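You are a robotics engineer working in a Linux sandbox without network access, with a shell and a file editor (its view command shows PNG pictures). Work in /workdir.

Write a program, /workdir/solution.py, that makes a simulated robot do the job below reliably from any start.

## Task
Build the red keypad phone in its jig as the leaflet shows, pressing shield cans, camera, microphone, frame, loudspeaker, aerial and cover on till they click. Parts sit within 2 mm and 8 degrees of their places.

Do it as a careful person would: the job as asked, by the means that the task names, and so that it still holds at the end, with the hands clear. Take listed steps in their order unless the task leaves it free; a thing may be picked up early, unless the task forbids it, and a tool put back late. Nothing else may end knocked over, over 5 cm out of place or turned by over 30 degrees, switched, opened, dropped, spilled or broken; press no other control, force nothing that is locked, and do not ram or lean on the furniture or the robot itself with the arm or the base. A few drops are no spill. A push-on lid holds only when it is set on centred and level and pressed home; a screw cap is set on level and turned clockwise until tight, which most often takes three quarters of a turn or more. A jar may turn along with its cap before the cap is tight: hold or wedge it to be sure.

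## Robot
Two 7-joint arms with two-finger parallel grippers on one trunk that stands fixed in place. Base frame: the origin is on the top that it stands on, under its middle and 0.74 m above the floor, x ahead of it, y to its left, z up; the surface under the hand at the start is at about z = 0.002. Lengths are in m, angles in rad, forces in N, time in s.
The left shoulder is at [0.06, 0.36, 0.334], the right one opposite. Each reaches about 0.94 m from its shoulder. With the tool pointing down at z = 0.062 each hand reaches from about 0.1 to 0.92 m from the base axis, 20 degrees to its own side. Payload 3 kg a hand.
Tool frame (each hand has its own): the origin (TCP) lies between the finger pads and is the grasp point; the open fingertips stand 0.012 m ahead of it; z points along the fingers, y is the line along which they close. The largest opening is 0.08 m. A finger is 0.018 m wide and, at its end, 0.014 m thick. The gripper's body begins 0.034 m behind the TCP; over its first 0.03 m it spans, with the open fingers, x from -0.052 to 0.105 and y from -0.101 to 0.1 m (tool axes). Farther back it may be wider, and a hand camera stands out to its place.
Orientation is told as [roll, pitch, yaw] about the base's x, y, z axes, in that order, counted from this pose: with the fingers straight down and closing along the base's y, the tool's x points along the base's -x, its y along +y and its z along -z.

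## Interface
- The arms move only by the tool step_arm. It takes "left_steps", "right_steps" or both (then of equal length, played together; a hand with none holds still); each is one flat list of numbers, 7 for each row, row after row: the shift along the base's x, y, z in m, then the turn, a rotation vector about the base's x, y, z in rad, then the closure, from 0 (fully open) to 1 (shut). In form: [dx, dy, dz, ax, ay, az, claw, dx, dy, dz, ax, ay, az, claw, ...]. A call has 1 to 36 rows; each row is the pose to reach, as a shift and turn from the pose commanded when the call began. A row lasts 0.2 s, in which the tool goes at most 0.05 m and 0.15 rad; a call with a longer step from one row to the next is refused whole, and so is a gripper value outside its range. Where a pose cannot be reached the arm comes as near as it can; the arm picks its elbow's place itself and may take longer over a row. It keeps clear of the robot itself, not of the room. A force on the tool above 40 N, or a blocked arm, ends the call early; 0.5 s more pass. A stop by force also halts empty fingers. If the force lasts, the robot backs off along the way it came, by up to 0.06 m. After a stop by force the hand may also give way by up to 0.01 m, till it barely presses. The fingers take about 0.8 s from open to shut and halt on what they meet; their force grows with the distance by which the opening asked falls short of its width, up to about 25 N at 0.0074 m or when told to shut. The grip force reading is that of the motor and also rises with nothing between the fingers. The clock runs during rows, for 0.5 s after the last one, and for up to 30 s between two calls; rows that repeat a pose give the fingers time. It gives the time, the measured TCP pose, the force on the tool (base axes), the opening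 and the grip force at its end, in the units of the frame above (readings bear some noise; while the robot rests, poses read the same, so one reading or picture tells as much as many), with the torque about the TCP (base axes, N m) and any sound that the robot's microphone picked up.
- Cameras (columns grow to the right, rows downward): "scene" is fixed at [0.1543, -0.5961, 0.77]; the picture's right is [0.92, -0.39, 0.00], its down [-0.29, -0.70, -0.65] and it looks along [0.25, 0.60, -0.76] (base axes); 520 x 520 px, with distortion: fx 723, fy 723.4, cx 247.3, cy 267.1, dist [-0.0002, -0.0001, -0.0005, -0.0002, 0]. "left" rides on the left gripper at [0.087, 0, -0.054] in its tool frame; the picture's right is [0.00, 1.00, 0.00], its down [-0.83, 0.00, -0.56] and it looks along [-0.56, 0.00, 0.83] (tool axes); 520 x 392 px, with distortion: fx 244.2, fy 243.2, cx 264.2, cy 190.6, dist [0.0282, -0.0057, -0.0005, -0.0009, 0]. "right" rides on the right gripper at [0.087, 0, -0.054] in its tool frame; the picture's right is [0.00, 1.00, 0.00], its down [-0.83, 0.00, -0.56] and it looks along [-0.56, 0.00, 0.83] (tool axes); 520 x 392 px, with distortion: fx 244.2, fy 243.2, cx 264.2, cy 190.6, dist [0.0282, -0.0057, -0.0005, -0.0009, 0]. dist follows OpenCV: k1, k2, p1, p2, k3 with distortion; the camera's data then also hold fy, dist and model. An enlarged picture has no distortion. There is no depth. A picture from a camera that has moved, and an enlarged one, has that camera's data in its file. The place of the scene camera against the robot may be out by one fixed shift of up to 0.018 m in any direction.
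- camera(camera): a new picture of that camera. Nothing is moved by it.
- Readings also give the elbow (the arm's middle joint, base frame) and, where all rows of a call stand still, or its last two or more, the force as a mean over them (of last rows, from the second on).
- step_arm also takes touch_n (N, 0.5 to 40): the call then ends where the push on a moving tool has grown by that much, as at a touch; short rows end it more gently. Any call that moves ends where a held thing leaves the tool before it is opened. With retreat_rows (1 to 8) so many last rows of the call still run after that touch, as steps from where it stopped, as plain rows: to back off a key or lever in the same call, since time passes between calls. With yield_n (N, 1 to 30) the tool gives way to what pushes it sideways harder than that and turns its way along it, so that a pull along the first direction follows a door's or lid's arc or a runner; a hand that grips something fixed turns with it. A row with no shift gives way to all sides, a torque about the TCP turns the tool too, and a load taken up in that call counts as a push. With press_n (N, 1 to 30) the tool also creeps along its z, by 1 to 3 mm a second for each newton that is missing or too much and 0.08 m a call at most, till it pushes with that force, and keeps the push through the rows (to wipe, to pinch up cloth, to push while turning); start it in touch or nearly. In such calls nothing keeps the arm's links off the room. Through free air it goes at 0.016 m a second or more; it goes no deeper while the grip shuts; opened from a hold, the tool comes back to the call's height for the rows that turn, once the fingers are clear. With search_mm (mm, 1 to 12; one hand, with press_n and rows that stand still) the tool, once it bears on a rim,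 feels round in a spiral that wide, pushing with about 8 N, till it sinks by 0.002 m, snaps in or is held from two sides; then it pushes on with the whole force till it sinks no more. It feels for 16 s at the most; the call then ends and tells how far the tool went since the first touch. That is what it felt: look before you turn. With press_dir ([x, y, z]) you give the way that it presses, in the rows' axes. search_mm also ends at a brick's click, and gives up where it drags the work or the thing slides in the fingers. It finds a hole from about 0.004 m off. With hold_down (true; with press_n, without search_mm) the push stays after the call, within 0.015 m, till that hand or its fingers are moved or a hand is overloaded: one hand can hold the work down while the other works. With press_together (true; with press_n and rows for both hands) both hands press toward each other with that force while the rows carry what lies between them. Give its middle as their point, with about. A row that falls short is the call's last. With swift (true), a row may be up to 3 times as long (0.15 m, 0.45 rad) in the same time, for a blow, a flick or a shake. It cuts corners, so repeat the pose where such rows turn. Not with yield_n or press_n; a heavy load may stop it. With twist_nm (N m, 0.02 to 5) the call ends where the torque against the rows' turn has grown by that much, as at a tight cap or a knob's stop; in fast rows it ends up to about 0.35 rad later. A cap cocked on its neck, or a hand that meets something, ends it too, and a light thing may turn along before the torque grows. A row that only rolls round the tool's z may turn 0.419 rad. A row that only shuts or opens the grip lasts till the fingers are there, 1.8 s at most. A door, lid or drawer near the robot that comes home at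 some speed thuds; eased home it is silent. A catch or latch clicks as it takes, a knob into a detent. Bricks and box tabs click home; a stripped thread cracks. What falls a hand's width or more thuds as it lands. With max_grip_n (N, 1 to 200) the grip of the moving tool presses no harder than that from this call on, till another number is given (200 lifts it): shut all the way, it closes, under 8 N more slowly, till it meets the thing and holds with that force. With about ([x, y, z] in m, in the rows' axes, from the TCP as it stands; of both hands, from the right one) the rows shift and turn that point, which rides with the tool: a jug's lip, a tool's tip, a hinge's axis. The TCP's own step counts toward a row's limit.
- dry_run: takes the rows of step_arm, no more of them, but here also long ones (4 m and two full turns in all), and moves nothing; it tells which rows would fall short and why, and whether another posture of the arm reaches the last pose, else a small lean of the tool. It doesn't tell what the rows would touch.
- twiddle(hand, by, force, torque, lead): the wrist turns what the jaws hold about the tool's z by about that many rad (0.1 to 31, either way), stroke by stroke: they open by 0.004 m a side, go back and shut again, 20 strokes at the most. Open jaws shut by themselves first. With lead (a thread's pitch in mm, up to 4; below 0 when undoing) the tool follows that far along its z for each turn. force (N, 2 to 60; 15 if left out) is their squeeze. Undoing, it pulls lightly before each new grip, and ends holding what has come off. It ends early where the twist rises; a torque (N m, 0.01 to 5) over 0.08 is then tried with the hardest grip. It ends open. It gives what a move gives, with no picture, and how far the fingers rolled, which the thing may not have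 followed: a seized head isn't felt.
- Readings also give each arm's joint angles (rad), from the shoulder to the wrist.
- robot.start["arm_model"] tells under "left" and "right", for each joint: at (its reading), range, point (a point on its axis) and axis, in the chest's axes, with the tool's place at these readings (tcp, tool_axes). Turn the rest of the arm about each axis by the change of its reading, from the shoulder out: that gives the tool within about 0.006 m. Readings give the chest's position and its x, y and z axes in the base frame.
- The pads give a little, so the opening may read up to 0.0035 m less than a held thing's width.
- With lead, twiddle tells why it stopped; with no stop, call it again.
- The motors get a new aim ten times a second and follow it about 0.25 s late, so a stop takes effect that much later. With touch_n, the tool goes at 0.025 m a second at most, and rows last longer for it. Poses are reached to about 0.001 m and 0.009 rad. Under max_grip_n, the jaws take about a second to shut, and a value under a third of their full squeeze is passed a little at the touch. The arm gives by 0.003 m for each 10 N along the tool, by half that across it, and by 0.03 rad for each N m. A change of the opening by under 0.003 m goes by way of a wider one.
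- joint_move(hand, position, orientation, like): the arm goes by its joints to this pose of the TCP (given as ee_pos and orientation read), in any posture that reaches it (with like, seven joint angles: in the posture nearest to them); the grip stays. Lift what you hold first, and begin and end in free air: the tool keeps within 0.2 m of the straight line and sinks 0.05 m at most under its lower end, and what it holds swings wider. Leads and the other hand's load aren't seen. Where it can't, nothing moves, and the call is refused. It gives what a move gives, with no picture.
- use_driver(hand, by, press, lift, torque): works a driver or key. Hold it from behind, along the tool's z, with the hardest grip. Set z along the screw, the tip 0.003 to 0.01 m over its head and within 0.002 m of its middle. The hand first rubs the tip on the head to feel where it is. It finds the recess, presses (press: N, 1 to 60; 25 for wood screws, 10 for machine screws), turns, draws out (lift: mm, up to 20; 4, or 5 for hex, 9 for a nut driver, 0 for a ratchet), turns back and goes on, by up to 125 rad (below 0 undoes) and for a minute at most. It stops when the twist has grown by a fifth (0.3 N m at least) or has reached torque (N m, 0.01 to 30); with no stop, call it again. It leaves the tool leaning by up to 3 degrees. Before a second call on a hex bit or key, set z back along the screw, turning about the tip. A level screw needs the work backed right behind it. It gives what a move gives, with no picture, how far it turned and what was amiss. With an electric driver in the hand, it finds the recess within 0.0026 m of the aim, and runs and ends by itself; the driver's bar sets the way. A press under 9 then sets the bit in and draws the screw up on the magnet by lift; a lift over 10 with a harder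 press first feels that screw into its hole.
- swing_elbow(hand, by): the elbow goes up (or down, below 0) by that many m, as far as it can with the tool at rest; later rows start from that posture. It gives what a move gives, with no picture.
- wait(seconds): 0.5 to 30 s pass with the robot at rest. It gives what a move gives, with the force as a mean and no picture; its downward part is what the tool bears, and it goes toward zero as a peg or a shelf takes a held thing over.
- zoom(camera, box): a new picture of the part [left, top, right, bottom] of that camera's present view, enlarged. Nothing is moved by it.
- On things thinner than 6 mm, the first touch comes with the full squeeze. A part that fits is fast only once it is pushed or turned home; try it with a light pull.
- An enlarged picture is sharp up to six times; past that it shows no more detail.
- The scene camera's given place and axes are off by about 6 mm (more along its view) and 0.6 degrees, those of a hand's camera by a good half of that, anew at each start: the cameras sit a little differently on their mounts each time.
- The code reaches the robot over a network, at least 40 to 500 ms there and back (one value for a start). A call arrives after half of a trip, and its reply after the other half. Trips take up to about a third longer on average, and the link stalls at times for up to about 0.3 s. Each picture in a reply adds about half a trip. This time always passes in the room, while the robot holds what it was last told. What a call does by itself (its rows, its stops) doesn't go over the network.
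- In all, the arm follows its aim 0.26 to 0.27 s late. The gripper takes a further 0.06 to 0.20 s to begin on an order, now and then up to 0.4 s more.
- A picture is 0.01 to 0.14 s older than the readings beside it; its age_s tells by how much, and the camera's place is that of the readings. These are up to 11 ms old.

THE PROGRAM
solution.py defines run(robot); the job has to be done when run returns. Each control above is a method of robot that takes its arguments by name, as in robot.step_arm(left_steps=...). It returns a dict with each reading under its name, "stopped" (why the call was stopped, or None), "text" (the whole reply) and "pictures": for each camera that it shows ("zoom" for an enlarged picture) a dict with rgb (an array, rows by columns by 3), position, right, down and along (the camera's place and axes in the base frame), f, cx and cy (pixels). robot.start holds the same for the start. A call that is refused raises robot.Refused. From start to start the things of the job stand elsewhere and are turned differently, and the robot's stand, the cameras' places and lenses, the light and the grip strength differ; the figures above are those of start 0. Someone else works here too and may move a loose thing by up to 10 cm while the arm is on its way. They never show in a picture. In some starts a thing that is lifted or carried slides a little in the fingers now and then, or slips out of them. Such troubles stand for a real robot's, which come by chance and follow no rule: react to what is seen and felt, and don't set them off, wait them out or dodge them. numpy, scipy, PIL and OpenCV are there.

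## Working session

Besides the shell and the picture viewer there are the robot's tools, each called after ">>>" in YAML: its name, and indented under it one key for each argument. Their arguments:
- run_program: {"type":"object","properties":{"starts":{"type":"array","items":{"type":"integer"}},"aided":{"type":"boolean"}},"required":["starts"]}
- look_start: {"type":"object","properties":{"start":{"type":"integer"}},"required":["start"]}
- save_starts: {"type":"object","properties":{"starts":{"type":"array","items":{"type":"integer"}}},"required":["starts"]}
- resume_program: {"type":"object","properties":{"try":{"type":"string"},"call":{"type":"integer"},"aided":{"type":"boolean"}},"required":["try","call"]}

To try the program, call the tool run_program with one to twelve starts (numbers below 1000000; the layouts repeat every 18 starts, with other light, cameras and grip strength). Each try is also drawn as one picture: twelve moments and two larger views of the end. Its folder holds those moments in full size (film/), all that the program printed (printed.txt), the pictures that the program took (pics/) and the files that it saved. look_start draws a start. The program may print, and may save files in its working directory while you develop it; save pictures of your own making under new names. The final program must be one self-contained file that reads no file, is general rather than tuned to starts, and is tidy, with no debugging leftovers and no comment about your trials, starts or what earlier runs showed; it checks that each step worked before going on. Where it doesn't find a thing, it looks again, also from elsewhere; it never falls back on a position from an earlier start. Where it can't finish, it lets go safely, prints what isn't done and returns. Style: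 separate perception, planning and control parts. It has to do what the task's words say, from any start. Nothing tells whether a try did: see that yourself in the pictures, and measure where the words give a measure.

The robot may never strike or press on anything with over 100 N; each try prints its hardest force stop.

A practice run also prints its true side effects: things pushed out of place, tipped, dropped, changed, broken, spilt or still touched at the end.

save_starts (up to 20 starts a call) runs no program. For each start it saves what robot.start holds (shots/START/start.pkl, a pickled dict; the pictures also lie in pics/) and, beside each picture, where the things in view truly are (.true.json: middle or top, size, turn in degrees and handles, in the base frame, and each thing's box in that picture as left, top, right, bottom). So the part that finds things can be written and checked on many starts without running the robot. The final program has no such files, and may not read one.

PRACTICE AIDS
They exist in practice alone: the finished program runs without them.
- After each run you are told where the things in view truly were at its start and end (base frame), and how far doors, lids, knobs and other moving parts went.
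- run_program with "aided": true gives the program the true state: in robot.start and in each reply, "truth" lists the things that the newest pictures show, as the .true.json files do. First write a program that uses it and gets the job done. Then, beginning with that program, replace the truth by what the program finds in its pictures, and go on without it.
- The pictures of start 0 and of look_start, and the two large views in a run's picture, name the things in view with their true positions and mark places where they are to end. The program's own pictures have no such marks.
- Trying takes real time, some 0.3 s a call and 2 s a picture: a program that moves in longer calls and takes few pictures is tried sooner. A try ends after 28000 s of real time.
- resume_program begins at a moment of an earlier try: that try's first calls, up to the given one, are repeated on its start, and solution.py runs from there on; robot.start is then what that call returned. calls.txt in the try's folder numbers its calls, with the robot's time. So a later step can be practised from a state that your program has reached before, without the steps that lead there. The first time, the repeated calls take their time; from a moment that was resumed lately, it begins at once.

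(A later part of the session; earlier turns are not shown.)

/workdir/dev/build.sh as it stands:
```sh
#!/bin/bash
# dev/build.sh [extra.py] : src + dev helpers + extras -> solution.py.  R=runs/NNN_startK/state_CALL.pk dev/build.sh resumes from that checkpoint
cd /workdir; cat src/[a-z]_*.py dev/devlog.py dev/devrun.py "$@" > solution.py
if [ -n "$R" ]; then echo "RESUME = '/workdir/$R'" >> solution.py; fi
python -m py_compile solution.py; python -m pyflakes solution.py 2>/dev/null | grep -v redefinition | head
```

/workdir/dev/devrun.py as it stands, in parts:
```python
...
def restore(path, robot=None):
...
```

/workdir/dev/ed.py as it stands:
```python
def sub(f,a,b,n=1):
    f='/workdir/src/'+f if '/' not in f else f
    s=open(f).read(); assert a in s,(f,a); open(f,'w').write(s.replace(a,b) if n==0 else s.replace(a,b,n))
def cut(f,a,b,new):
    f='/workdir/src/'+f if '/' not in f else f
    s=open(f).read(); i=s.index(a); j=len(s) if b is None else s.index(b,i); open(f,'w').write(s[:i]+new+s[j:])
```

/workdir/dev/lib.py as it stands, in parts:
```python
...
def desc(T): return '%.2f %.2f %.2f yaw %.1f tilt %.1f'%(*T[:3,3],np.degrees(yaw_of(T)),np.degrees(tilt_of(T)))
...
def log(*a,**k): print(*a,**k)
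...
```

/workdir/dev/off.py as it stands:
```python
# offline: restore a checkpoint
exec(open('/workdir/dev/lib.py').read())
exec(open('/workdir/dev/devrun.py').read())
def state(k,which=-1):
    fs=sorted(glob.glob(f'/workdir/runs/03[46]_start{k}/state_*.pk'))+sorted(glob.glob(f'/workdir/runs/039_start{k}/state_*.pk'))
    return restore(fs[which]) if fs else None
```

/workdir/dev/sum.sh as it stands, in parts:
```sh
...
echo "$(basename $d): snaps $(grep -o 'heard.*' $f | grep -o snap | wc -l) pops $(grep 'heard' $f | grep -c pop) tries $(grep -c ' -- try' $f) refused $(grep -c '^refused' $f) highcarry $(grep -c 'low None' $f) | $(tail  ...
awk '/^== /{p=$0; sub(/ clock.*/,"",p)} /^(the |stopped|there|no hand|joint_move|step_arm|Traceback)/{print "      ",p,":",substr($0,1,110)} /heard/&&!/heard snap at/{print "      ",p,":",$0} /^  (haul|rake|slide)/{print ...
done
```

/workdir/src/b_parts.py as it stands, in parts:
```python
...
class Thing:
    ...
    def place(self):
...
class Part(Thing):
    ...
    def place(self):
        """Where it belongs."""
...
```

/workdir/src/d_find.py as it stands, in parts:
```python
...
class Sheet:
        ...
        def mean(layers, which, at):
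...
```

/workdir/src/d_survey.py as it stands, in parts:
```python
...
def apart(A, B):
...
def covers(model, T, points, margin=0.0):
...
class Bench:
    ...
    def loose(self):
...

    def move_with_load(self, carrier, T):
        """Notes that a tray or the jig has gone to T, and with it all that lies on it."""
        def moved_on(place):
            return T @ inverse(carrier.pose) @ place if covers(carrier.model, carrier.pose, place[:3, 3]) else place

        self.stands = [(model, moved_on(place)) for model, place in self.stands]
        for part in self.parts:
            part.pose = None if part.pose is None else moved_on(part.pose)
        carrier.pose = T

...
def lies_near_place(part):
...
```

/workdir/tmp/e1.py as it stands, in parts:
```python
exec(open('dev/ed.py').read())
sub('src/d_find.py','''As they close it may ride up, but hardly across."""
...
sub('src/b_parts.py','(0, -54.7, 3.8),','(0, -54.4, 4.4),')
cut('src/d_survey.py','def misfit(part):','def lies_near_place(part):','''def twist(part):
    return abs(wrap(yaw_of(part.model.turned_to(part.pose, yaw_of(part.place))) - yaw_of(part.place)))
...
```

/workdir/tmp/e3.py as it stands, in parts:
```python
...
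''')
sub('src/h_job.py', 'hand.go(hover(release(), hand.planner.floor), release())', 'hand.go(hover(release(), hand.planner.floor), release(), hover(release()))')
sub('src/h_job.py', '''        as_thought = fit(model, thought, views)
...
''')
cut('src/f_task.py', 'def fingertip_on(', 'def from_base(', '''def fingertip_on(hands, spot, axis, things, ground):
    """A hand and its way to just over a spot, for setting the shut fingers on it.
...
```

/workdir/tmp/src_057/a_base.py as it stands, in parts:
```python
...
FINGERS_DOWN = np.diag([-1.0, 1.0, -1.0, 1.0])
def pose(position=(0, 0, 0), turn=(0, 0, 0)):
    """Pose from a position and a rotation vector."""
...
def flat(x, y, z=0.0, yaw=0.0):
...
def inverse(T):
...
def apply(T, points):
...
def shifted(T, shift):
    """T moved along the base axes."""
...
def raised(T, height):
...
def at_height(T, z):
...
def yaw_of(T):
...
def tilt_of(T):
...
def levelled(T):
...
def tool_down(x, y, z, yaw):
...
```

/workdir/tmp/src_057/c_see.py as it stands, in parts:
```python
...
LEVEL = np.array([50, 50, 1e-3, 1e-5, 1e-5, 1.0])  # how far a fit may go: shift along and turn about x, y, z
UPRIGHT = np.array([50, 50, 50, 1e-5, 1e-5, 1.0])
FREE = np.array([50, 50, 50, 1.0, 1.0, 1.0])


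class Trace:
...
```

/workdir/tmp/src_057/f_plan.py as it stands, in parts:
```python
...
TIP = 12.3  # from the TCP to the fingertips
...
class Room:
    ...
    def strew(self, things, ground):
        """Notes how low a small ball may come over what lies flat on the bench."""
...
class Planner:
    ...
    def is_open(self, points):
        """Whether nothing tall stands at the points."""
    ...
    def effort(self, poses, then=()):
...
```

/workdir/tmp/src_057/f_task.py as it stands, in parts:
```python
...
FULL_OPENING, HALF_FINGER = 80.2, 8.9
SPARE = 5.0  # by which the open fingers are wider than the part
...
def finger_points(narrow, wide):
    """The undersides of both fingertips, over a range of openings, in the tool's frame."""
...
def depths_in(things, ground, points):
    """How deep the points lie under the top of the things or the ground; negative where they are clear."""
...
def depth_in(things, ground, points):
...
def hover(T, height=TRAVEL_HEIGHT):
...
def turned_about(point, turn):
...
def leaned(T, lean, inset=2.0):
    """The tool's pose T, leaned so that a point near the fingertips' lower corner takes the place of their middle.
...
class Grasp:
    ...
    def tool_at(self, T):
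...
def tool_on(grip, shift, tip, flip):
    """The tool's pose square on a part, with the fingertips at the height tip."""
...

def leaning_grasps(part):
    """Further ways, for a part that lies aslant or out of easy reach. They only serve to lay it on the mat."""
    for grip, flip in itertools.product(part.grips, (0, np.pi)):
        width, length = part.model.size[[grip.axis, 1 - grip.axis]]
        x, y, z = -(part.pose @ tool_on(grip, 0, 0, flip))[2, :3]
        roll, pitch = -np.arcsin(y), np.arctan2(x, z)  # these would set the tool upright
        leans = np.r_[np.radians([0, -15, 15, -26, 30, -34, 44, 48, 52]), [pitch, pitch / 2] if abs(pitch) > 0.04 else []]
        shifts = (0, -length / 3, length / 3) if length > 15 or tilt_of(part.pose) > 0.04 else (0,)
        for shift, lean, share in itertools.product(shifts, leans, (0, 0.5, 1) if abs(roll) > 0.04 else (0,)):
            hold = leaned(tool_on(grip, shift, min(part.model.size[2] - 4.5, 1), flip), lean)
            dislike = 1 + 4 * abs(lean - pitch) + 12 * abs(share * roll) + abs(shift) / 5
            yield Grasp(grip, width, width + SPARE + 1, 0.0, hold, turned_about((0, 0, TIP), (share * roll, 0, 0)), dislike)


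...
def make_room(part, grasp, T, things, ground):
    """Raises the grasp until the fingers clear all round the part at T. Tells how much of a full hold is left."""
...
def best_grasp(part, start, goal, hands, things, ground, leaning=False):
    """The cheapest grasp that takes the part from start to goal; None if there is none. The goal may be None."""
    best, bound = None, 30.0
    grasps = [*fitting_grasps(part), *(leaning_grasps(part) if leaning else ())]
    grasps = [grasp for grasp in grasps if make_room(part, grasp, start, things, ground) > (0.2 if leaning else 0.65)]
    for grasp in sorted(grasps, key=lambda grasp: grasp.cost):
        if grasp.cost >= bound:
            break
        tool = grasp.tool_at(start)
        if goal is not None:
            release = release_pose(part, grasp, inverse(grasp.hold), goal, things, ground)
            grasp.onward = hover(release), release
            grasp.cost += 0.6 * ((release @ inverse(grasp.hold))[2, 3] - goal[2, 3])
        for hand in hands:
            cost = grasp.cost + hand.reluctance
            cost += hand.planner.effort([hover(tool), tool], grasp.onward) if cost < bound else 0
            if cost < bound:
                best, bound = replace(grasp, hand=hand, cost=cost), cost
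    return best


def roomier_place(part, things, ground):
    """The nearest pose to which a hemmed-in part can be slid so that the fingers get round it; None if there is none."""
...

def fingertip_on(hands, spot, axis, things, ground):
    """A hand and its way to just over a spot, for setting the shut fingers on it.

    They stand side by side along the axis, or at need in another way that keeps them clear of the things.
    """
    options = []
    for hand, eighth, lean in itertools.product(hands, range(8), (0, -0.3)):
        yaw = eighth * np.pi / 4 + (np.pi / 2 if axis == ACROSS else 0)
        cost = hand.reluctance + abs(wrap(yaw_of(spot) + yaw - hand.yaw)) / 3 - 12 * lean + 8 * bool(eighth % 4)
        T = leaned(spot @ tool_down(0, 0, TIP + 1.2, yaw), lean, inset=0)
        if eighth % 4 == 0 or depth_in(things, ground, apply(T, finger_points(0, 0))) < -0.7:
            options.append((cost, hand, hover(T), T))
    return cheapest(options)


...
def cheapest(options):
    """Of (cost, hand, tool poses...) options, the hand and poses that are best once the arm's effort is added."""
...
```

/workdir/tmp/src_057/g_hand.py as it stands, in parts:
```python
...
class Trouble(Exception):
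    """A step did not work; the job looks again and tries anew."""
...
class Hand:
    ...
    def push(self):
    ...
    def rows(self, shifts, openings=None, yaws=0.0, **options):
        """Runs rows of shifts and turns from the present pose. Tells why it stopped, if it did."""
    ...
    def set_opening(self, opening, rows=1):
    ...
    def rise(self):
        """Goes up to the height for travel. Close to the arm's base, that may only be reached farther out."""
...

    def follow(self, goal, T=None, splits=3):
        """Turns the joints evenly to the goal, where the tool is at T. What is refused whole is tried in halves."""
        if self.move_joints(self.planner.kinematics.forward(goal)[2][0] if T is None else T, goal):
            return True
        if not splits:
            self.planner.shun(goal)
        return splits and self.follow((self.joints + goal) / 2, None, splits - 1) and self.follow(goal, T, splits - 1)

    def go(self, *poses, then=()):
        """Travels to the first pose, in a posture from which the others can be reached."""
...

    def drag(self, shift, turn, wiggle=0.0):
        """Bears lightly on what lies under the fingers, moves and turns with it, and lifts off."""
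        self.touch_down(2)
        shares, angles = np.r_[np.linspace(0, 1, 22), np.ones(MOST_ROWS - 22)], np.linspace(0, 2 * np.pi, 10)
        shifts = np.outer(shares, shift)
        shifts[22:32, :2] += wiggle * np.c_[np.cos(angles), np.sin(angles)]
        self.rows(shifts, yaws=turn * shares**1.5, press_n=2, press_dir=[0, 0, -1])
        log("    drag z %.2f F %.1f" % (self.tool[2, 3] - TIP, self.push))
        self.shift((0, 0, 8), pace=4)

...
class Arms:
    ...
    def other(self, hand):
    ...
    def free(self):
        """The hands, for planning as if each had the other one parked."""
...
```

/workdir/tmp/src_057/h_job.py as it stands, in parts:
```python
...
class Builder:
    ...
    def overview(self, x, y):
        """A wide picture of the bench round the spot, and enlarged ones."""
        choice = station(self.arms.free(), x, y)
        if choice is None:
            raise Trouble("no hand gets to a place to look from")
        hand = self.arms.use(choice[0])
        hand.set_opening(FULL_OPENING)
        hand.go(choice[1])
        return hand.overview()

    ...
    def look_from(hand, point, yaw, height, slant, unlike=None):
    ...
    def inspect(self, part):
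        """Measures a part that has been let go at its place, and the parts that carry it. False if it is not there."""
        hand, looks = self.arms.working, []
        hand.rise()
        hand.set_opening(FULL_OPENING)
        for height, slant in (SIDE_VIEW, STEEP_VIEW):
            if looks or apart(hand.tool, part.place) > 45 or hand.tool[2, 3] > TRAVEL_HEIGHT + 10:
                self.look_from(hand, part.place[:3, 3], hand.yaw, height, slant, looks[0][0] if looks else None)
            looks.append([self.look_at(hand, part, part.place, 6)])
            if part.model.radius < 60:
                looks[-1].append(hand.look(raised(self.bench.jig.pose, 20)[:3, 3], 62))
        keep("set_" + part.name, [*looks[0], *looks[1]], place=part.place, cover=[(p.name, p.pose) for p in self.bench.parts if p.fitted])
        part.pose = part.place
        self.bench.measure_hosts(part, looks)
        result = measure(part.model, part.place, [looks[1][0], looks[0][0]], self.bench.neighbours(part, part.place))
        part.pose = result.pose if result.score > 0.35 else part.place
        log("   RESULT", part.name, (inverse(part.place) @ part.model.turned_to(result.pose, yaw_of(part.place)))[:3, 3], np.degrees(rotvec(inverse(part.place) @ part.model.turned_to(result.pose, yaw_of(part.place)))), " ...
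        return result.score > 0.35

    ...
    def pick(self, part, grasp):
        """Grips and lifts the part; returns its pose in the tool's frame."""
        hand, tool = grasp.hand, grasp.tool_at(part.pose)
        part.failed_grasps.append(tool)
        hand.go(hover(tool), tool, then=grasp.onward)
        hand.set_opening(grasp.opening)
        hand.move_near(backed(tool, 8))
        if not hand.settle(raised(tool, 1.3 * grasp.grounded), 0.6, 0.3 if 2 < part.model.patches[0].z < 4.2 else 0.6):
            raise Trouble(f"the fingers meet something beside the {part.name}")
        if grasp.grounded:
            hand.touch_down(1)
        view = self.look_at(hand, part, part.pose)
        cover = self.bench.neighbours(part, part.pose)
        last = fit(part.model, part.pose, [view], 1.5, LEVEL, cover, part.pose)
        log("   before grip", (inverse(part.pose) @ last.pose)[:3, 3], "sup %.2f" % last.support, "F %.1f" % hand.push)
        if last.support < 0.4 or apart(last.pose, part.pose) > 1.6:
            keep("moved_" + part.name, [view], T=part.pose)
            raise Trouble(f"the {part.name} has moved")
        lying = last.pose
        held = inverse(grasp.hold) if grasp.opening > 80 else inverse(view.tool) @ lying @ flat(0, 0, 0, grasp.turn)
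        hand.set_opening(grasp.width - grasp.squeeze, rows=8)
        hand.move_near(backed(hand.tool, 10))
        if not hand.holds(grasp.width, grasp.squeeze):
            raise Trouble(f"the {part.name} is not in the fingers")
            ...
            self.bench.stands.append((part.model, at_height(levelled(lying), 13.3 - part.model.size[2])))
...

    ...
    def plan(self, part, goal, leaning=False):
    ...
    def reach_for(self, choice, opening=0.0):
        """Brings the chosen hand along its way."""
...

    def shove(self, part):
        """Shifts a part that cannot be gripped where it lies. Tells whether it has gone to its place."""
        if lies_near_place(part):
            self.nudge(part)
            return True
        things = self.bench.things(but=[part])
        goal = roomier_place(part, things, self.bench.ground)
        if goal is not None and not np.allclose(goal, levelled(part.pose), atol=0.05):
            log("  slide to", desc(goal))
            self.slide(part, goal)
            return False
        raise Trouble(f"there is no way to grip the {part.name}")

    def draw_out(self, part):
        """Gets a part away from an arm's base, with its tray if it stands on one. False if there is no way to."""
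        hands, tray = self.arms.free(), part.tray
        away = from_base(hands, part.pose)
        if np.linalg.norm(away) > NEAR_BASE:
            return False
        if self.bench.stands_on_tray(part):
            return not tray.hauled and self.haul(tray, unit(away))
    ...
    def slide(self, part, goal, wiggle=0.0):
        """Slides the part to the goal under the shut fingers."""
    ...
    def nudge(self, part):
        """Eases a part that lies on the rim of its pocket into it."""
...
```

View /workdir/tmp/a.png

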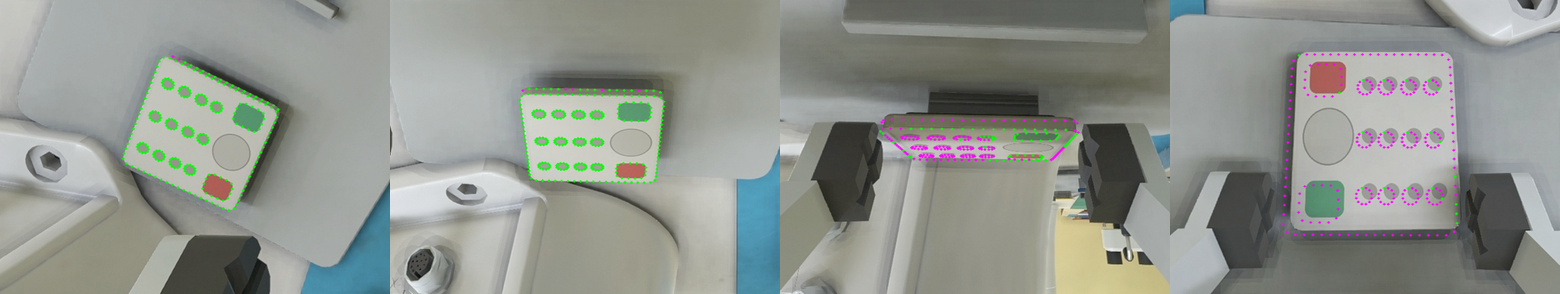

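```bash
cd /workdir; cat > tmp/e2.py <<'E'
exec(open('dev/ed.py').read())
sub('c_see.py','FREE = np.array([50, 50, 50, 1.0, 1.0, 1.0])\n','FREE = np.array([50, 50, 50, 1.0, 1.0, 1.0])\nKNOWN = np.array([1.5, 1.5, 0.25, 1e-5, 1e-5, 1.0])\n')
sub('h_job.py','[view], 1.5, LEVEL, cover, part.pose)','[view], 1.5, KNOWN, cover, part.pose)')
sub('h_job.py','apart(last.pose, part.pose) > 1.6:','apart(last.pose, part.pose) > max(1.6, part.model.radius / 12):')
sub('f_task.py','def leaning_grasps(part):','def leaning_grasps(part, T):')
sub('f_task.py','x, y, z = -(part.pose @ tool_on','x, y, z = -(T @ tool_on')
sub('f_task.py','if length > 15 or tilt_of(part.pose) > 0.04','if length > 15 or tilt_of(T) > 0.04')
sub('f_task.py','*(leaning_grasps(part) if','*(leaning_grasps(part, start) if')
sub('f_task.py','def fingertip_on(','''def is_grippable(part, T, hands, things, ground):
    """Whether an upright hand gets round the part at T."""
    for grasp in leaning_grasps(part, T):
        if tilt_of(grasp.tool_at(T) @ FINGERS_DOWN) < 0.05 and make_room(part, grasp, T, things, ground) > 0.5:
            if any(hand.planner.effort([grasp.tool_at(T)]) < 15 for hand in hands):
                return True
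    return False


def way_out(part, along, hands, things, ground):
    """How far a part has to be pushed along the line for a hand to get round it; None if something is in the way."""
    foot = part.model.rim(raised(part.pose, 1.0))
    bedded = max(depth_in(things, ground, foot) + 0.5, 0)
    for distance in np.arange(6, 190, 6):
        there = foot + distance * along
        if depth_in(things, ground, there) > bedded or not hands[0].planner.is_open(there):
            return None
        T = shifted(part.pose, (distance - 6) * along)
        sunk = at_height(levelled(T), depth_in(things, ground, part.model.rim(T) * [1, 1, 0]))
        if distance % 12 == 0 and any(is_grippable(part, place, hands, things, ground) for place in (T, sunk)):
            return distance
    return None


def pushing(part, hands, things, ground):
    """A hand, and the way of its shut fingers to push a part to where it can be gripped."""
    options, sole = [], finger_points(0, 1.5)[::2] * [1.1, 1, 1]
    for eighth in range(8):
        line = flat(*part.pose[:2, 3], 0, yaw_of(part.pose) + eighth * np.pi / 4)
        distance = way_out(part, line[:3, 0], hands, things, ground)
        rim = part.model.rim(inverse(line) @ part.pose)
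        for quarter, aside in itertools.product(range(4), (0, -0.12, 0.12, -0.25, 0.25)) if distance else ():
            ahead, across = np.roll(sole[:, :2].max(0), quarter)
            met = rim[np.abs(rim[:, 1] - aside * np.ptp(rim[:, 1])) < across - 1]
            met = met[met[:, 0] < met[:, 0].min() + 3]
            T = line @ tool_down(met[:, 0].min() - ahead - 1.5, aside * np.ptp(rim[:, 1]), TIP, quarter * np.pi / 2)
            floors = [depth_in(things, ground, apply(shifted(T, gone * line[:3, 0]), sole)) for gone in range(0, distance + 12, 9)]
            if max(floors) < floors[0] + 0.3 and met[:, 2].max() > floors[0] + 0.6:
                T = raised(T, floors[0] + 1.2)
                end = shifted(T, (distance + 2) * line[:3, 0])
                cost = distance / 20 + 4 * (eighth % 2) + 20 * abs(aside) + 8 / across
                options += [(cost + hand.reluctance + hand.planner.effort([end]), hand, hover(T), T, end) for hand in hands]
    return cheapest([option[:-1] for option in options]), options


def fingertip_on(''')
E
python tmp/e2.py; cat > tmp/t17.py <<'E'
exec(open('dev/off.py').read())
b=restore('runs/057_start26/state_0347.pk'); part=b.bench.loose()[0]; print(part.name,desc(part.pose), desc(b.bench.jig.pose))
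things=b.bench.things(but=[part]); g=b.bench.ground; b.room.strew(things,g)
t=time.time(); c,o=pushing(part,b.arms.free(),things,g); print(time.time()-t)
for r in sorted(o,key=lambda r:r[0])[:6]: print(r[0],r[1].side,desc(r[3]@FINGERS_DOWN),desc(r[4]@FINGERS_DOWN))
print(c and desc(c[-1]@FINGERS_DOWN))
E
python tmp/t17.py; sed -n 1,101p src/a_base.py | grep -E "^def |^[A-Z]" 
```

```text
circuit board 310.49 75.45 9.66 yaw -90.0 tilt 17.5 315.20 20.05 2.00 yaw -90.1 tilt 0.0
0.9410996437072754
2.354932832604535 right 383.79 75.40 24.95 yaw 180.0 tilt 0.0 345.79 75.43 24.95 yaw 180.0 tilt 0.0
2.354932832604535 right 383.79 75.40 24.95 yaw -0.0 tilt 0.0 345.79 75.43 24.95 yaw -0.0 tilt 0.0
2.6474453798186555 right 388.70 75.39 24.95 yaw 90.0 tilt 0.0 350.70 75.42 24.95 yaw 90.0 tilt 0.0
2.9651577922898715 right 237.20 75.51 24.95 yaw 180.0 tilt 0.0 287.20 75.47 24.95 yaw 180.0 tilt 0.0
2.965157792289872 right 237.20 75.51 24.95 yaw -0.0 tilt 0.0 287.20 75.47 24.95 yaw -0.0 tilt 0.0
3.2177479307117123 right 232.29 75.51 24.95 yaw 90.0 tilt 0.0 282.29 75.47 24.95 yaw 90.0 tilt 0.0
383.79 75.40 24.95 yaw -0.0 tilt 0.0
Lengths are in millimetres and angles in radians; only the calls to the robot use metres.
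Sections: geometry, part models, perception, planning, control, the job.
UP = np.array([0.0, 0.0, 1.0])
FINGERS_DOWN = np.diag([-1.0, 1.0, -1.0, 1.0])
def pose(position=(0, 0, 0), turn=(0, 0, 0)):
def flat(x, y, z=0.0, yaw=0.0):
def inverse(T):
def apply(T, points):
def shifted(T, shift):
def raised(T, height):
def at_height(T, z):
def rotvec(R):
def yaw_of(T):
def tilt_of(T):
def levelled(T):
def wrap(angle, period=2 * np.pi):
def unit(v):
def tool_down(x, y, z, yaw):
def levelled_tool(T):
def between(A, B, share):
```

```bash
cd /workdir; cat > tmp/e3.py <<'E'
exec(open('dev/ed.py').read())
cut('f_task.py','def pushing(','def fingertip_on(','''def pushes(part, hands, things, ground):
    """The ways to push a part to where it can be gripped, as (cost, pose of the shut fingers beside it, shift)."""
    sole = finger_points(0, 1.5)[::2] * [1.1, 1, 1]
    for eighth in range(8):
        line = flat(*part.pose[:2, 3], 0, yaw_of(part.pose) + eighth * np.pi / 4)
        distance, rim = way_out(part, line[:3, 0], hands, things, ground), part.model.rim(inverse(line) @ part.pose)
        width = np.ptp(rim[:, 1])
        for quarter, aside in itertools.product((0, 1), width * np.array([0, -0.12, 0.12, -0.25, 0.25])) if distance else ():
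            ahead, across = np.roll(sole[:, :2].max(0), quarter)
            met = rim[np.abs(rim[:, 1] - aside) < across - 1]
            T = line @ tool_down(met[:, 0].min() - ahead - 1.5, aside, TIP, quarter * np.pi / 2)
            floors = [depth_in(things, ground, apply(shifted(T, gone * line[:3, 0]), sole)) for gone in range(0, distance + 12, 9)]
            met = met[(met[:, 0] < met[:, 0].min() + 3) & (met[:, 2] > floors[0] + 0.6)]
            if len(met) and max(floors) < floors[0] + 0.3:
                cost = distance / 20 + 4 * (eighth % 2) + 20 * abs(met[:, 1].mean()) / width + 8 / across
                yield cost + part.random.uniform(0, 0), raised(T, floors[0] + 1.2), (distance + 2) * line[:3, 0]


def pushing(part, hands, things, ground):
    """For a part that cannot be gripped where it lies: a hand with its way to beside the part, and the shift."""
    for _, beside, shift in sorted(pushes(part, hands, things, ground), key=lambda push: push[0]):
        poses = [beside @ flat(0, 0, 0, flip) for flip in (0, np.pi)]
        choice = cheapest([(hand.reluctance, hand, hover(T), T) for T in poses for hand in hands
                           if hand.planner.effort([T]) + hand.planner.effort([shifted(T, shift)]) < 22])
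        if choice:
            return choice, shift
    return None, None


'''.replace(' + part.random.uniform(0, 0)',''))
cut('h_job.py','    def shove(self, part):','    def draw_out(','''    def shove(self, part):
        """Shifts a part that cannot be gripped where it lies. Tells whether it has gone to its place."""
        if lies_near_place(part):
            self.nudge(part)
            return True
        things, ground = self.bench.things(but=[part]), self.bench.ground
        goal = roomier_place(part, things, ground)
        slides = goal is not None and self.bench.lies_on_a_part(part)
        choice, shift = (None, None) if slides else pushing(part, self.arms.free(), things, ground)
        log("  slide to", goal is not None and desc(goal), "push", choice and desc(choice[-1] @ FINGERS_DOWN), shift)
        if choice:
            self.reach_for(choice).drag(shift)
            part.pose = shifted(part.pose, shift)
        elif goal is not None:
            self.slide(part, goal)
        else:
            raise Trouble(f"there is no way to grip the {part.name}")
        return False

''')
sub('g_hand.py','def drag(self, shift, turn, wiggle=0.0):','def drag(self, shift, turn=0.0, wiggle=0.0):')
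sub('f_task.py','''                return T
    return None


def is_grippable''','''                return T if np.any([x, y, round(turn, 3)]) else None
    return None


def is_grippable''')
sub('d_survey.py','''    def move_with_load(''','''    def lies_on_a_part(self, part):
        return any(covers(other.model, other.pose, part.pose[:3, 3]) for other in self.parts
                   if other is not part and other.pose is not None and other.pose[2, 3] < part.pose[2, 3])

    def move_with_load(''')
E
python tmp/e3.py; cat > tmp/t17.py <<'E'
exec(open('dev/off.py').read())
b=restore('runs/057_start26/state_0347.pk'); part=b.bench.loose()[0]; print(part.name,desc(part.pose), desc(b.bench.jig.pose))
things=b.bench.things(but=[part]); g=b.bench.ground; b.room.strew(things,g)
for r in sorted(pushes(part,b.arms.free(),things,g),key=lambda r:r[0])[:6]: print(r[0],desc(r[1]@FINGERS_DOWN),r[2])
t=time.time(); c,o=pushing(part,b.arms.free(),things,g); print(time.time()-t)
print(c and desc(c[-1]@FINGERS_DOWN),o); t=time.time(); print(roomier_place(part,things,g),time.time()-t, b.bench.lies_on_a_part(part))
E
python tmp/t17.py; cat dev/x2.py
```

```text
circuit board 310.49 75.45 9.66 yaw -90.0 tilt 17.5 315.20 20.05 2.00 yaw -90.1 tilt 0.0
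4.71124658609617 383.79 81.16 15.50 yaw 180.0 tilt 0.0 [-38.     0.03   0.  ]
4.984189266743504 388.70 81.16 15.50 yaw -90.0 tilt 0.0 [-38.     0.03   0.  ]
5.155537903591529 388.70 75.39 24.95 yaw -90.0 tilt 0.0 [-38.     0.03   0.  ]
5.173767268169347 237.20 81.27 15.50 yaw -0.0 tilt 0.0 [50.   -0.04  0.  ]
5.682730331199265 232.29 81.27 15.50 yaw 90.0 tilt 0.0 [50.   -0.04  0.  ]
6.100392452830784 232.29 75.51 24.95 yaw 90.0 tilt 0.0 [50.   -0.04  0.  ]
0.34336042404174805
383.79 81.16 15.50 yaw -0.0 tilt 0.0 [-38.     0.03   0.  ]
None 21.12953495979309 False
def run(robot):
    b = restore(RESUME, robot); p = b.bench.loose()[0]
    for _ in range(9):
        p.tries += 1
        b.attempt(b.install, p)
        if p.fitted: break
    log(truth_of(p))
    b.finish()
```

```bash
cd /workdir; cat > tmp/e4.py <<'E'
exec(open('dev/ed.py').read())
cut('h_job.py','    def shove(self, part):','    def draw_out(','''    def shove(self, part):
        """Shifts a part that cannot be gripped where it lies. Tells whether it has gone to its place."""
        if lies_near_place(part):
            self.nudge(part)
            return True
        ways = (self.slide_aside, self.push_aside)[::1 if self.bench.lies_on_a_part(part) else -1]
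        if not any(way(part, self.bench.things(but=[part])) for way in ways):
            raise Trouble(f"there is no way to grip the {part.name}")
        return False

    def slide_aside(self, part, things):
        goal = roomier_place(part, things, self.bench.ground)
        log("  slide to", goal is not None and desc(goal))
        if goal is not None:
            self.slide(part, goal)
        return goal is not None

    def push_aside(self, part, things):
        choice, shift = pushing(part, self.arms.free(), things, self.bench.ground)
        log("  push", choice and desc(choice[-1] @ FINGERS_DOWN), shift)
        if choice:
            self.reach_for(choice).drag(shift)
            part.pose = shifted(part.pose, shift)
        return bool(choice)

''')
E
python tmp/e4.py; sed -i 's/(haul|rake|slide)/(haul|rake|slide|push|tip)/' dev/sum.sh; R=runs/057_start26/state_0293.pk dev/build.sh dev/x2.py
```

```text
(no output)
```

>>> resume_program:
  try: "057_start26"
  call: 293
  aided: true

```text
start 26: the program ran to its end; ended at 649 s after 129 calls; force stops 4, the hardest at 61 N; side effects: none; picture: runs/058_start26/film.png
truly, at the start (base frame, m): front shell middle [0.418, 0.218, 0.006], turned -159.0 degrees; keypad middle [0.249, 0.144, 0.015], turned -77.0 degrees; display middle [0.235, 0.223, 0.015], turned -84.0 degrees; earpiece middle [0.322, -0.087, 0.015], turned -90.0 degrees; circuit board middle [0.221, 0.304, 0.015], turned -78.0 degrees; vibration motor middle [0.277, -0.179, 0.015], turned -90.0 degrees; earphone jack middle [0.277, -0.223, 0.016], turned -90.0 degrees; torch module middle [0.228, -0.085, 0.016], turned -90.0 degrees; sim card middle [0.229, -0.211, 0.013], turned -90.0 degrees; phone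 battery middle [0.429, -0.207, 0.006], turned -78.0 degrees; large shield can middle [0.189, 0.149, 0.007], turned -142.0 degrees; small shield can middle [0.323, -0.181, 0.012], turned -90.0 degrees; phone camera middle [0.323, -0.223, 0.016], turned -90.0 degrees; inner frame middle [0.446, -0.096, 0.005], turned 7.0 degrees; round loudspeaker middle [0.277, -0.129, 0.016], turned -90.0 degrees; aerial middle [0.229, -0.147, 0.015], turned -90.0 degrees
truly, at the end (base frame, m): front shell middle [0.315, 0.02, 0.016], turned -90.0 degrees; keypad middle [0.277, 0.021, 0.014], turned -90.0 degrees; circuit board middle [0.315, 0.02, 0.019], turned -90.0 degrees; vibration motor middle [0.277, -0.179, 0.015], turned -90.0 degrees; earphone jack middle [0.277, -0.223, 0.016], turned -90.0 degrees; torch module middle [0.228, -0.085, 0.016], turned -90.0 degrees; sim card middle [0.229, -0.211, 0.013], turned -90.0 degrees; phone battery middle [0.429, -0.207, 0.006], turned -78.0 degrees; large shield can middle [0.177, 0.181, 0.007], turned -147.0 degrees; small shield can middle [0.323, -0.181, 0.012], turned -90.0 degrees; phone camera middle [0.323, -0.223, 0.016], turned -90.0 degrees; microphone middle [0.276, -0.083, 0.014], turned -90.0 degrees; inner frame middle [0.446, -0.096, 0.005], turned 7.0 degrees; round loudspeaker middle [0.277, -0.129, 0.016], turned -90.0 degrees; aerial middle [0.229, -0.147, 0.015], turned -90.0 degrees; back cover middle [0.488, -0.323, 0.008], turned -85.0 degrees
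ne
  push 276.73 89.96 15.50 yaw 2.7 tilt 0.0 [-13.98  -0.65   0.  ]
    touch z 2.20 F 1.6
    drag z 2.00 F 4.0
 -- try circuit board true [191  87   8] yaw -88.0 tilt 11 call 348 real 239
  plan circuit board 189.53 85.91 6.47 yaw -87.3 tilt 11.4 aside None
      stopped stopped in row 1 (right hand): the force on the tool passed its limit at 59 N (the readings are from after the stop); the commanded pose is now the measured one at call 349 step_arm
   steep 0.53 2.89 1.21 -0.61 yaw 1.7 tilt 0.3
   found 190.91 83.01 6.16 yaw -85.6 tilt 11.8 sup 0.89 like 0.92
  plan circuit board 190.91 83.01 6.16 yaw -85.6 tilt 11.8 aside None
  push 263.57 94.53 19.50 yaw 4.4 tilt 0.0 [-13.96  -1.07   0.  ]
    touch z 2.10 F 2.8
    drag z 2.10 F 3.2
 -- try circuit board true [179  83   8] yaw -85.0 tilt 12 call 362 real 253
  plan circuit board 176.95 81.94 6.16 yaw -85.6 tilt 11.8 aside None
      stopped stopped in row 1 (right hand): the force on the tool passed its limit at 60 N (the readings are from after the stop); the commanded pose is now the measured one at call 363 step_arm
   steep 0.50 -0.44 0.89 0.07 yaw 0.7 tilt 11.8
   found 177.94 82.18 6.69 yaw -84.9 tilt 8.5 sup 0.88 like 0.92
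  plan circuit board 177.94 82.18 6.69 yaw -84.9 tilt 8.5 direct ('right', 0, 'cost 6.2 open 55 turn 0', '0.00 -15.00 12.39 yaw 90.0 tilt 0.0')
    touch z 6.30 F 0.1
   before grip [-0.27  0.11 -0.14] sup 0.87 F 0.1
the circuit board is not in the fingers
 -- try circuit board true [178  80   8] yaw -84.0 tilt 6 call 382 real 267
  plan circuit board 177.94 82.18 6.69 yaw -84.9 tilt 8.5 direct ('right', 0, 'cost 8.0 open 55 turn 0', '0.00 -15.00 12.39 yaw -90.0 tilt 0.0')
   steep 0.44 1.96 -0.26 -0.27 yaw 1.3 tilt 0.2
   found 177.97 80.29 6.58 yaw -83.6 tilt 6.3 sup 0.89 like 0.91
  plan circuit board 177.97 80.29 6.58 yaw -83.6 tilt 6.3 direct ('right', 0, 'cost 8.3 open 55 turn 0', '0.00 -15.00 11.80 yaw -90.0 tilt 0.0')
   before grip [-0.02  0.12  0.05] sup 0.87 F -0.9
   held [-0.22  0.01 -0.36] [-1.07  0.09 -0.12] sup 0.87 w 49.20
    low 1 floor 41
   held [0.03 0.11 0.11] [ 0.02  0.06 -0.02] sup 0.87 w 49.20
   release at [-0.    0.    3.38] F -0.5
   RESULT circuit board [ 0.12 -0.05  0.41] [ 0.04 -0.07  0.01] misfit 0.14 0.49 sup 0.84 like 0.94
true [315  20  19] yaw -90.0 tilt 0
Not fitted: small shield can, large shield can, microphone, camera, inner frame, aerial, vibration motor, loudspeaker, SIM card, torch, earphone jack, battery, back cover
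clock 648.5
```

```bash
cd /workdir; head -32 runs/058_start26/printed.txt | cut -c1-200; ls runs/058_start26
```

```text
 -- try circuit board None call 293 real 171
  plan circuit board 314.74 19.86 17.00 yaw -90.2 tilt 0.0 aside None
   steep 0.17 -49.43 -5.36 0.00 yaw -0.8 tilt 0.0
   found 310.49 75.20 9.53 yaw -90.1 tilt 17.5 sup 0.89 like 0.95
  plan circuit board 310.49 75.20 9.53 yaw -90.1 tilt 17.5 aside None
  push 383.79 80.83 15.50 yaw -0.1 tilt 0.0 [-38.     0.06   0.  ]
    touch z 2.00 F 2.3
    drag z 2.10 F 2.4
 -- try circuit board true [274  78  11] yaw -89.0 tilt 17 call 305 real 188
  plan circuit board 272.49 75.26 9.53 yaw -90.1 tilt 17.5 aside None
      stopped stopped in row 1 (right hand): the force on the tool passed its limit at 61 N (the readings are from after the stop); the commanded pose is now the measured one at call 306 step_arm
   steep 0.61 -2.05 1.64 0.65 yaw 0.6 tilt 0.2
   found 274.17 77.44 9.25 yaw -89.4 tilt 17.2 sup 0.88 like 0.94
  plan circuit board 274.17 77.44 9.25 yaw -89.4 tilt 17.2 aside None
  push 352.37 78.22 15.50 yaw 90.6 tilt 0.0 [-26.    -0.26   0.  ]
    touch z 1.90 F 2.7
    drag z 2.20 F 0.3
 -- try circuit board true [251  76  11] yaw -88.0 tilt 18 call 319 real 205
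  plan circuit board 248.18 77.18 9.25 yaw -89.4 tilt 17.2 aside None
   steep 0.26 1.08 -39.08 -0.32 yaw 2.3 tilt 17.2
   found 209.40 74.89 8.68 yaw -87.1 tilt 14.5 sup 0.71 like 0.94
  plan circuit board 209.40 74.89 8.68 yaw -87.1 tilt 14.5 aside None
  push 211.19 39.38 15.50 yaw 92.9 tilt 0.0 [-0.7  13.98  0.  ]
    touch z 1.90 F 2.5
    drag z 2.10 F 2.1
 -- try circuit board true [207  87  11] yaw -83.0 tilt 16 call 333 real 223
  plan circuit board 208.70 88.87 8.68 yaw -87.1 tilt 14.5 aside None
      stopped stopped in row 1 (right hand): the force on the tool passed its limit at 59 N (the readings are from after the stop); the commanded pose is now the measured one at call 334 step_arm
   steep 0.43 1.40 -5.78 -0.18 yaw -0.2 tilt 14.5
   neighbour large shield can 0.54 -7.37 -18.72 0.00 yaw -4.5 tilt 0.0
   found 203.51 86.56 6.47 yaw -87.3 tilt 11.4 sup 0.87 like 0.92
  plan circuit board 203.51 86.56 6.47 yaw -87.3 tilt 11.4 aside None
001_steep_circuit_board.pkl
002_found_circuit_board.pkl
003_found_circuit_board.pkl
004_steep_circuit_board.pkl
005_found_circuit_board.pkl
006_found_circuit_board.pkl
007_found_circuit_board.pkl
008_found_circuit_board.pkl
009_found_circuit_board.pkl
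010_held_circuit_board.pkl
011_held_circuit_board.pkl
012_set_circuit_board.pkl
calls.txt
film
film.png
pics
printed.txt
solution.py
state_0293.pk
state_0305.pk
state_0319.pk
state_0333.pk
state_0348.pk
state_0362.pk
state_0382.pk
```

View /workdir/runs/058_start26/film.png

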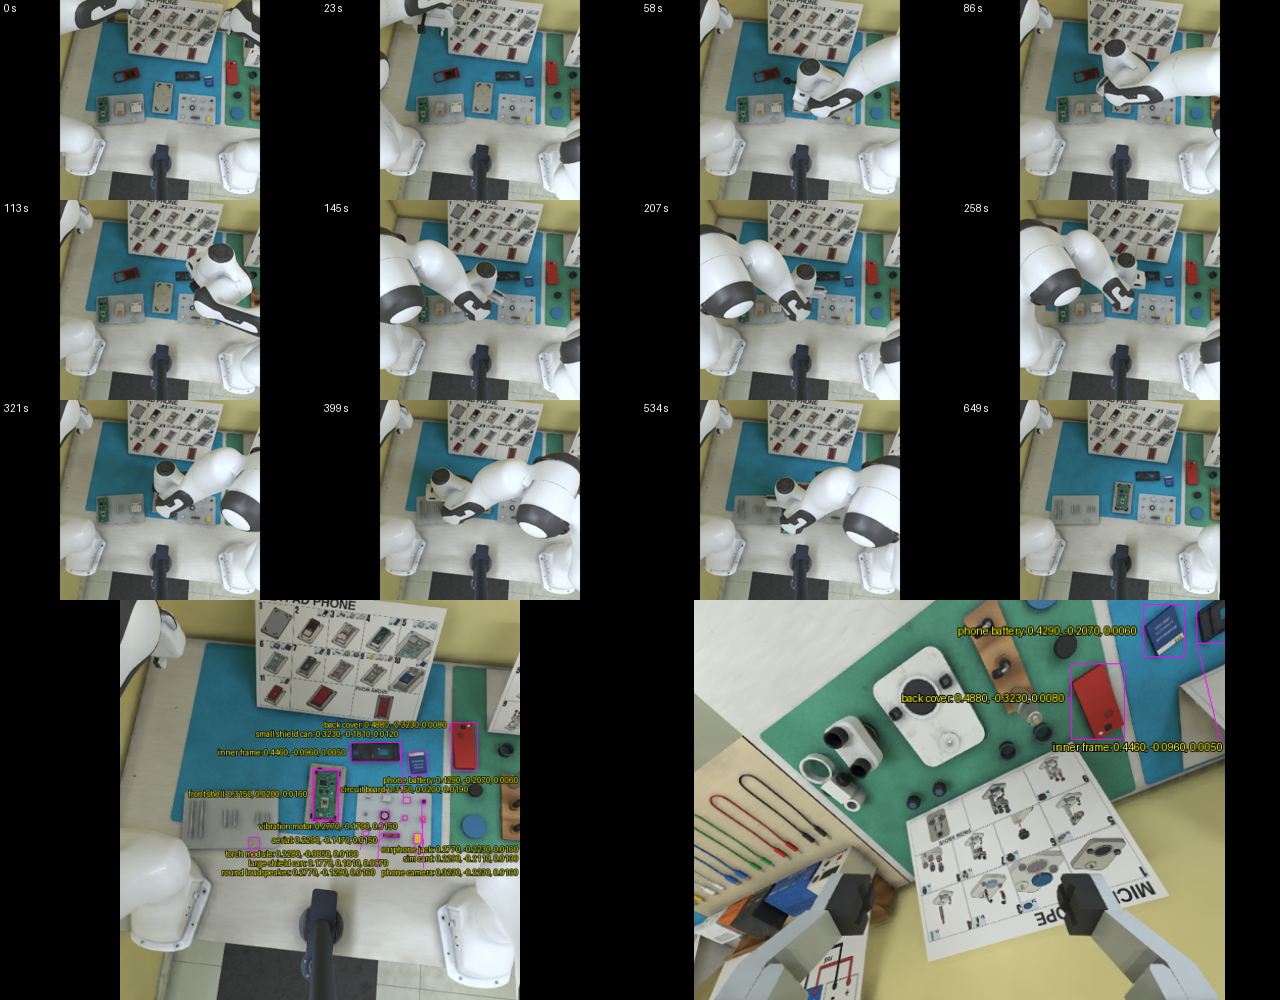

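```bash
cd /workdir; cat > tmp/t17.py <<'E'
exec(open('dev/off.py').read())
b=restore('runs/057_start26/state_0347.pk'); part=b.bench.loose()[0]; print(part.name,desc(part.pose), desc(b.bench.jig.pose))
things=b.bench.things(but=[part]); g=b.bench.ground; b.room.strew(things,g); hands=b.arms.free()
P=part.pose
for dx in (-36,-48,-60,-72,-84,48,60,72,84):
    T=shifted(P,(dx,0,0)); rows=[]
    for gr in leaning_grasps(part,T):
        s=make_room(part,gr,T,things,g); rows.append((round(s,2),round(gr.cost,1),desc(gr.tool_at(T)@FINGERS_DOWN)))
    part.pose=T
    print(dx,is_grippable(part,T,hands,things,g),sorted(rows,reverse=True)[:2], bool(b.plan(part,None,True)))
E
python tmp/t17.py
```

```text
circuit board 310.49 75.45 9.66 yaw -90.0 tilt 17.5 315.20 20.05 2.00 yaw -90.1 tilt 0.0
-36 False [(np.float64(0.0), np.float64(29.2), '320.88 78.14 30.54 yaw -16.8 tilt 49.6'), (np.float64(0.0), np.float64(29.2), '310.89 78.17 30.60 yaw -163.4 tilt 49.3')] False
-48 False [(np.float64(0.0), np.float64(29.7), '226.22 78.76 32.39 yaw -16.8 tilt 49.6'), (np.float64(0.0), np.float64(29.2), '308.88 78.14 30.54 yaw -16.8 tilt 49.6')] False
-60 False [(np.float64(0.0), np.float64(29.2), '296.88 78.14 30.54 yaw -16.8 tilt 49.6'), (np.float64(0.0), np.float64(29.2), '286.89 78.17 30.60 yaw -163.4 tilt 49.3')] False
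-72 False [(np.float64(0.0), np.float64(29.2), '284.88 78.14 30.54 yaw -16.8 tilt 49.6'), (np.float64(0.0), np.float64(29.2), '274.89 78.17 30.60 yaw -163.4 tilt 49.3')] False
-84 False [(np.float64(0.0), np.float64(29.2), '272.88 78.14 30.54 yaw -16.8 tilt 49.6'), (np.float64(0.0), np.float64(29.2), '262.89 78.17 30.60 yaw -163.4 tilt 49.3')] False
48 False [(np.float64(0.0), np.float64(29.1), '322.21 78.17 30.54 yaw -16.8 tilt 49.6'), (np.float64(0.0), np.float64(29.1), '312.22 78.19 30.60 yaw -163.4 tilt 49.3')] False
60 False [(np.float64(0.0), np.float64(29.1), '334.21 78.17 30.54 yaw -16.8 tilt 49.6'), (np.float64(0.0), np.float64(29.1), '324.22 78.19 30.60 yaw -163.4 tilt 49.3')] False
72 False [(np.float64(0.0), np.float64(29.1), '346.21 78.17 30.54 yaw -16.8 tilt 49.6'), (np.float64(0.0), np.float64(29.1), '336.22 78.19 30.60 yaw -163.4 tilt 49.3')] False
84 False [(np.float64(0.0), np.float64(29.1), '358.21 78.17 30.54 yaw -16.8 tilt 49.6'), (np.float64(0.0), np.float64(29.1), '348.22 78.19 30.60 yaw -163.4 tilt 49.3')] False
```

```bash
cd /workdir; cat > tmp/e5.py <<'E'
exec(open('dev/ed.py').read())
sub('f_task.py','''            hold = leaned(tool_on(grip, shift, min(part.model.size[2] - 4.5, 1), flip), lean)
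            dislike = 1 + 4 * abs(lean - pitch) + 12 * abs(share * roll) + abs(shift) / 5
            yield Grasp(grip, width, width + SPARE + 1, 0.0, hold, turned_about((0, 0, TIP), (share * roll, 0, 0)), dislike)
''','''            askew = share * roll
            hold = leaned(tool_on(grip, shift, min(part.model.size[2] - 4.5, 1), flip), lean)
            skew = turned_about((0, 0, TIP), (askew, 0, 0)) @ pose((0, 0, abs(askew) * width / 2))
            dislike = 1 + 4 * abs(lean - pitch) + 12 * abs(askew) + abs(shift) / 5
            yield Grasp(grip, width * np.cos(askew), width + SPARE + 1, 0.0, hold, skew, dislike)
''')
sub('f_task.py','''        sunk = at_height(levelled(T), depth_in(things, ground, part.model.rim(T) * [1, 1, 0]))
        if distance % 12 == 0 and any(is_grippable(part, place, hands, things, ground) for place in (T, sunk)):
''','''        floor = depths_in(things, ground, part.model.rim(T) * [1, 1, 0])
        T = T if np.ptp(floor) > 0.5 else at_height(levelled(T), floor.max())
        if distance % 12 == 0 and is_grippable(part, T, hands, things, ground):
''')
sub('h_job.py','''        hand.set_opening(FULL_OPENING)
        self.look_from(hand, thought[:3, 3]''','''        hand.open_up()
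        self.look_from(hand, thought[:3, 3]''')
sub('h_job.py','''        hand.rise()
        hand.set_opening(FULL_OPENING)
        for height, slant in''','''        hand.open_up()
        for height, slant in''')
sub('h_job.py','''        hand.set_opening(FULL_OPENING)
        hand.go(choice[1])''','''        hand.open_up()
        hand.go(choice[1])''')
sub('g_hand.py','''    def follow(self''','''    def open_up(self):
        """Opens the fingers out of the camera's way, where they have room."""
        self.rise()
        self.set_opening(FULL_OPENING)

    def follow(self''')
E
python tmp/e5.py; python tmp/t17.py; grep -n "set_opening" src/h_job.py
```

```text
circuit board 310.49 75.45 9.66 yaw -90.0 tilt 17.5 315.20 20.05 2.00 yaw -90.1 tilt 0.0
-36 False [(np.float64(0.0), np.float64(31.1), '232.48 81.15 32.34 yaw -16.8 tilt 49.6'), (np.float64(0.0), np.float64(30.8), '231.91 81.02 31.92 yaw -15.3 tilt 45.8')] False
-48 False [(np.float64(0.0), np.float64(30.6), '305.20 80.78 31.23 yaw -164.8 tilt 45.5'), (np.float64(0.0), np.float64(30.6), '304.63 80.54 30.49 yaw -163.4 tilt 49.3')] False
-60 False [(np.float64(0.0), np.float64(30.6), '293.20 80.78 31.23 yaw -164.8 tilt 45.5'), (np.float64(0.0), np.float64(30.6), '292.63 80.54 30.49 yaw -163.4 tilt 49.3')] False
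-72 False [(np.float64(0.0), np.float64(30.7), '279.14 80.55 30.51 yaw -16.8 tilt 49.6'), (np.float64(0.0), np.float64(30.6), '281.20 80.78 31.23 yaw -164.8 tilt 45.5')] False
-84 False [(np.float64(0.0), np.float64(30.7), '267.14 80.55 30.51 yaw -16.8 tilt 49.6'), (np.float64(0.0), np.float64(30.6), '269.20 80.78 31.23 yaw -164.8 tilt 45.5')] False
48 False [(np.float64(0.19), np.float64(22.5), '404.51 76.09 16.40 yaw 4.5 tilt 14.2'), (np.float64(0.19), np.float64(22.5), '404.51 76.09 16.40 yaw -175.5 tilt 14.2')] False
60 True [(1, np.float64(13.2), '411.84 75.41 14.22 yaw 179.9 tilt 0.1'), (1, np.float64(13.2), '411.84 75.41 14.22 yaw -0.1 tilt 0.1')] True
72 True [(1, np.float64(13.2), '423.84 75.41 14.22 yaw 179.9 tilt 0.1'), (1, np.float64(13.2), '423.84 75.41 14.22 yaw -0.1 tilt 0.1')] True
84 True [(1, np.float64(13.2), '435.84 75.41 14.22 yaw 179.9 tilt 0.1'), (1, np.float64(13.2), '435.84 75.41 14.22 yaw -0.1 tilt 0.1')] True
187:        hand.set_opening(grasp.opening)
202:        hand.set_opening(grasp.width - grasp.squeeze, rows=8)
230:        hand.set_opening(grasp.width + SPARE - 1)
312:        hand.set_opening(opening)
367:            hand.set_opening(2 * part.model.radius + 6, rows=16)
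368:            hand.set_opening(2 * part.model.radius + 14)
383:            hand.set_opening(0, rows=8)
388:            hand.set_opening(28)
```

```bash
cd /workdir; dev/build.sh
```

```text
(no output)
```

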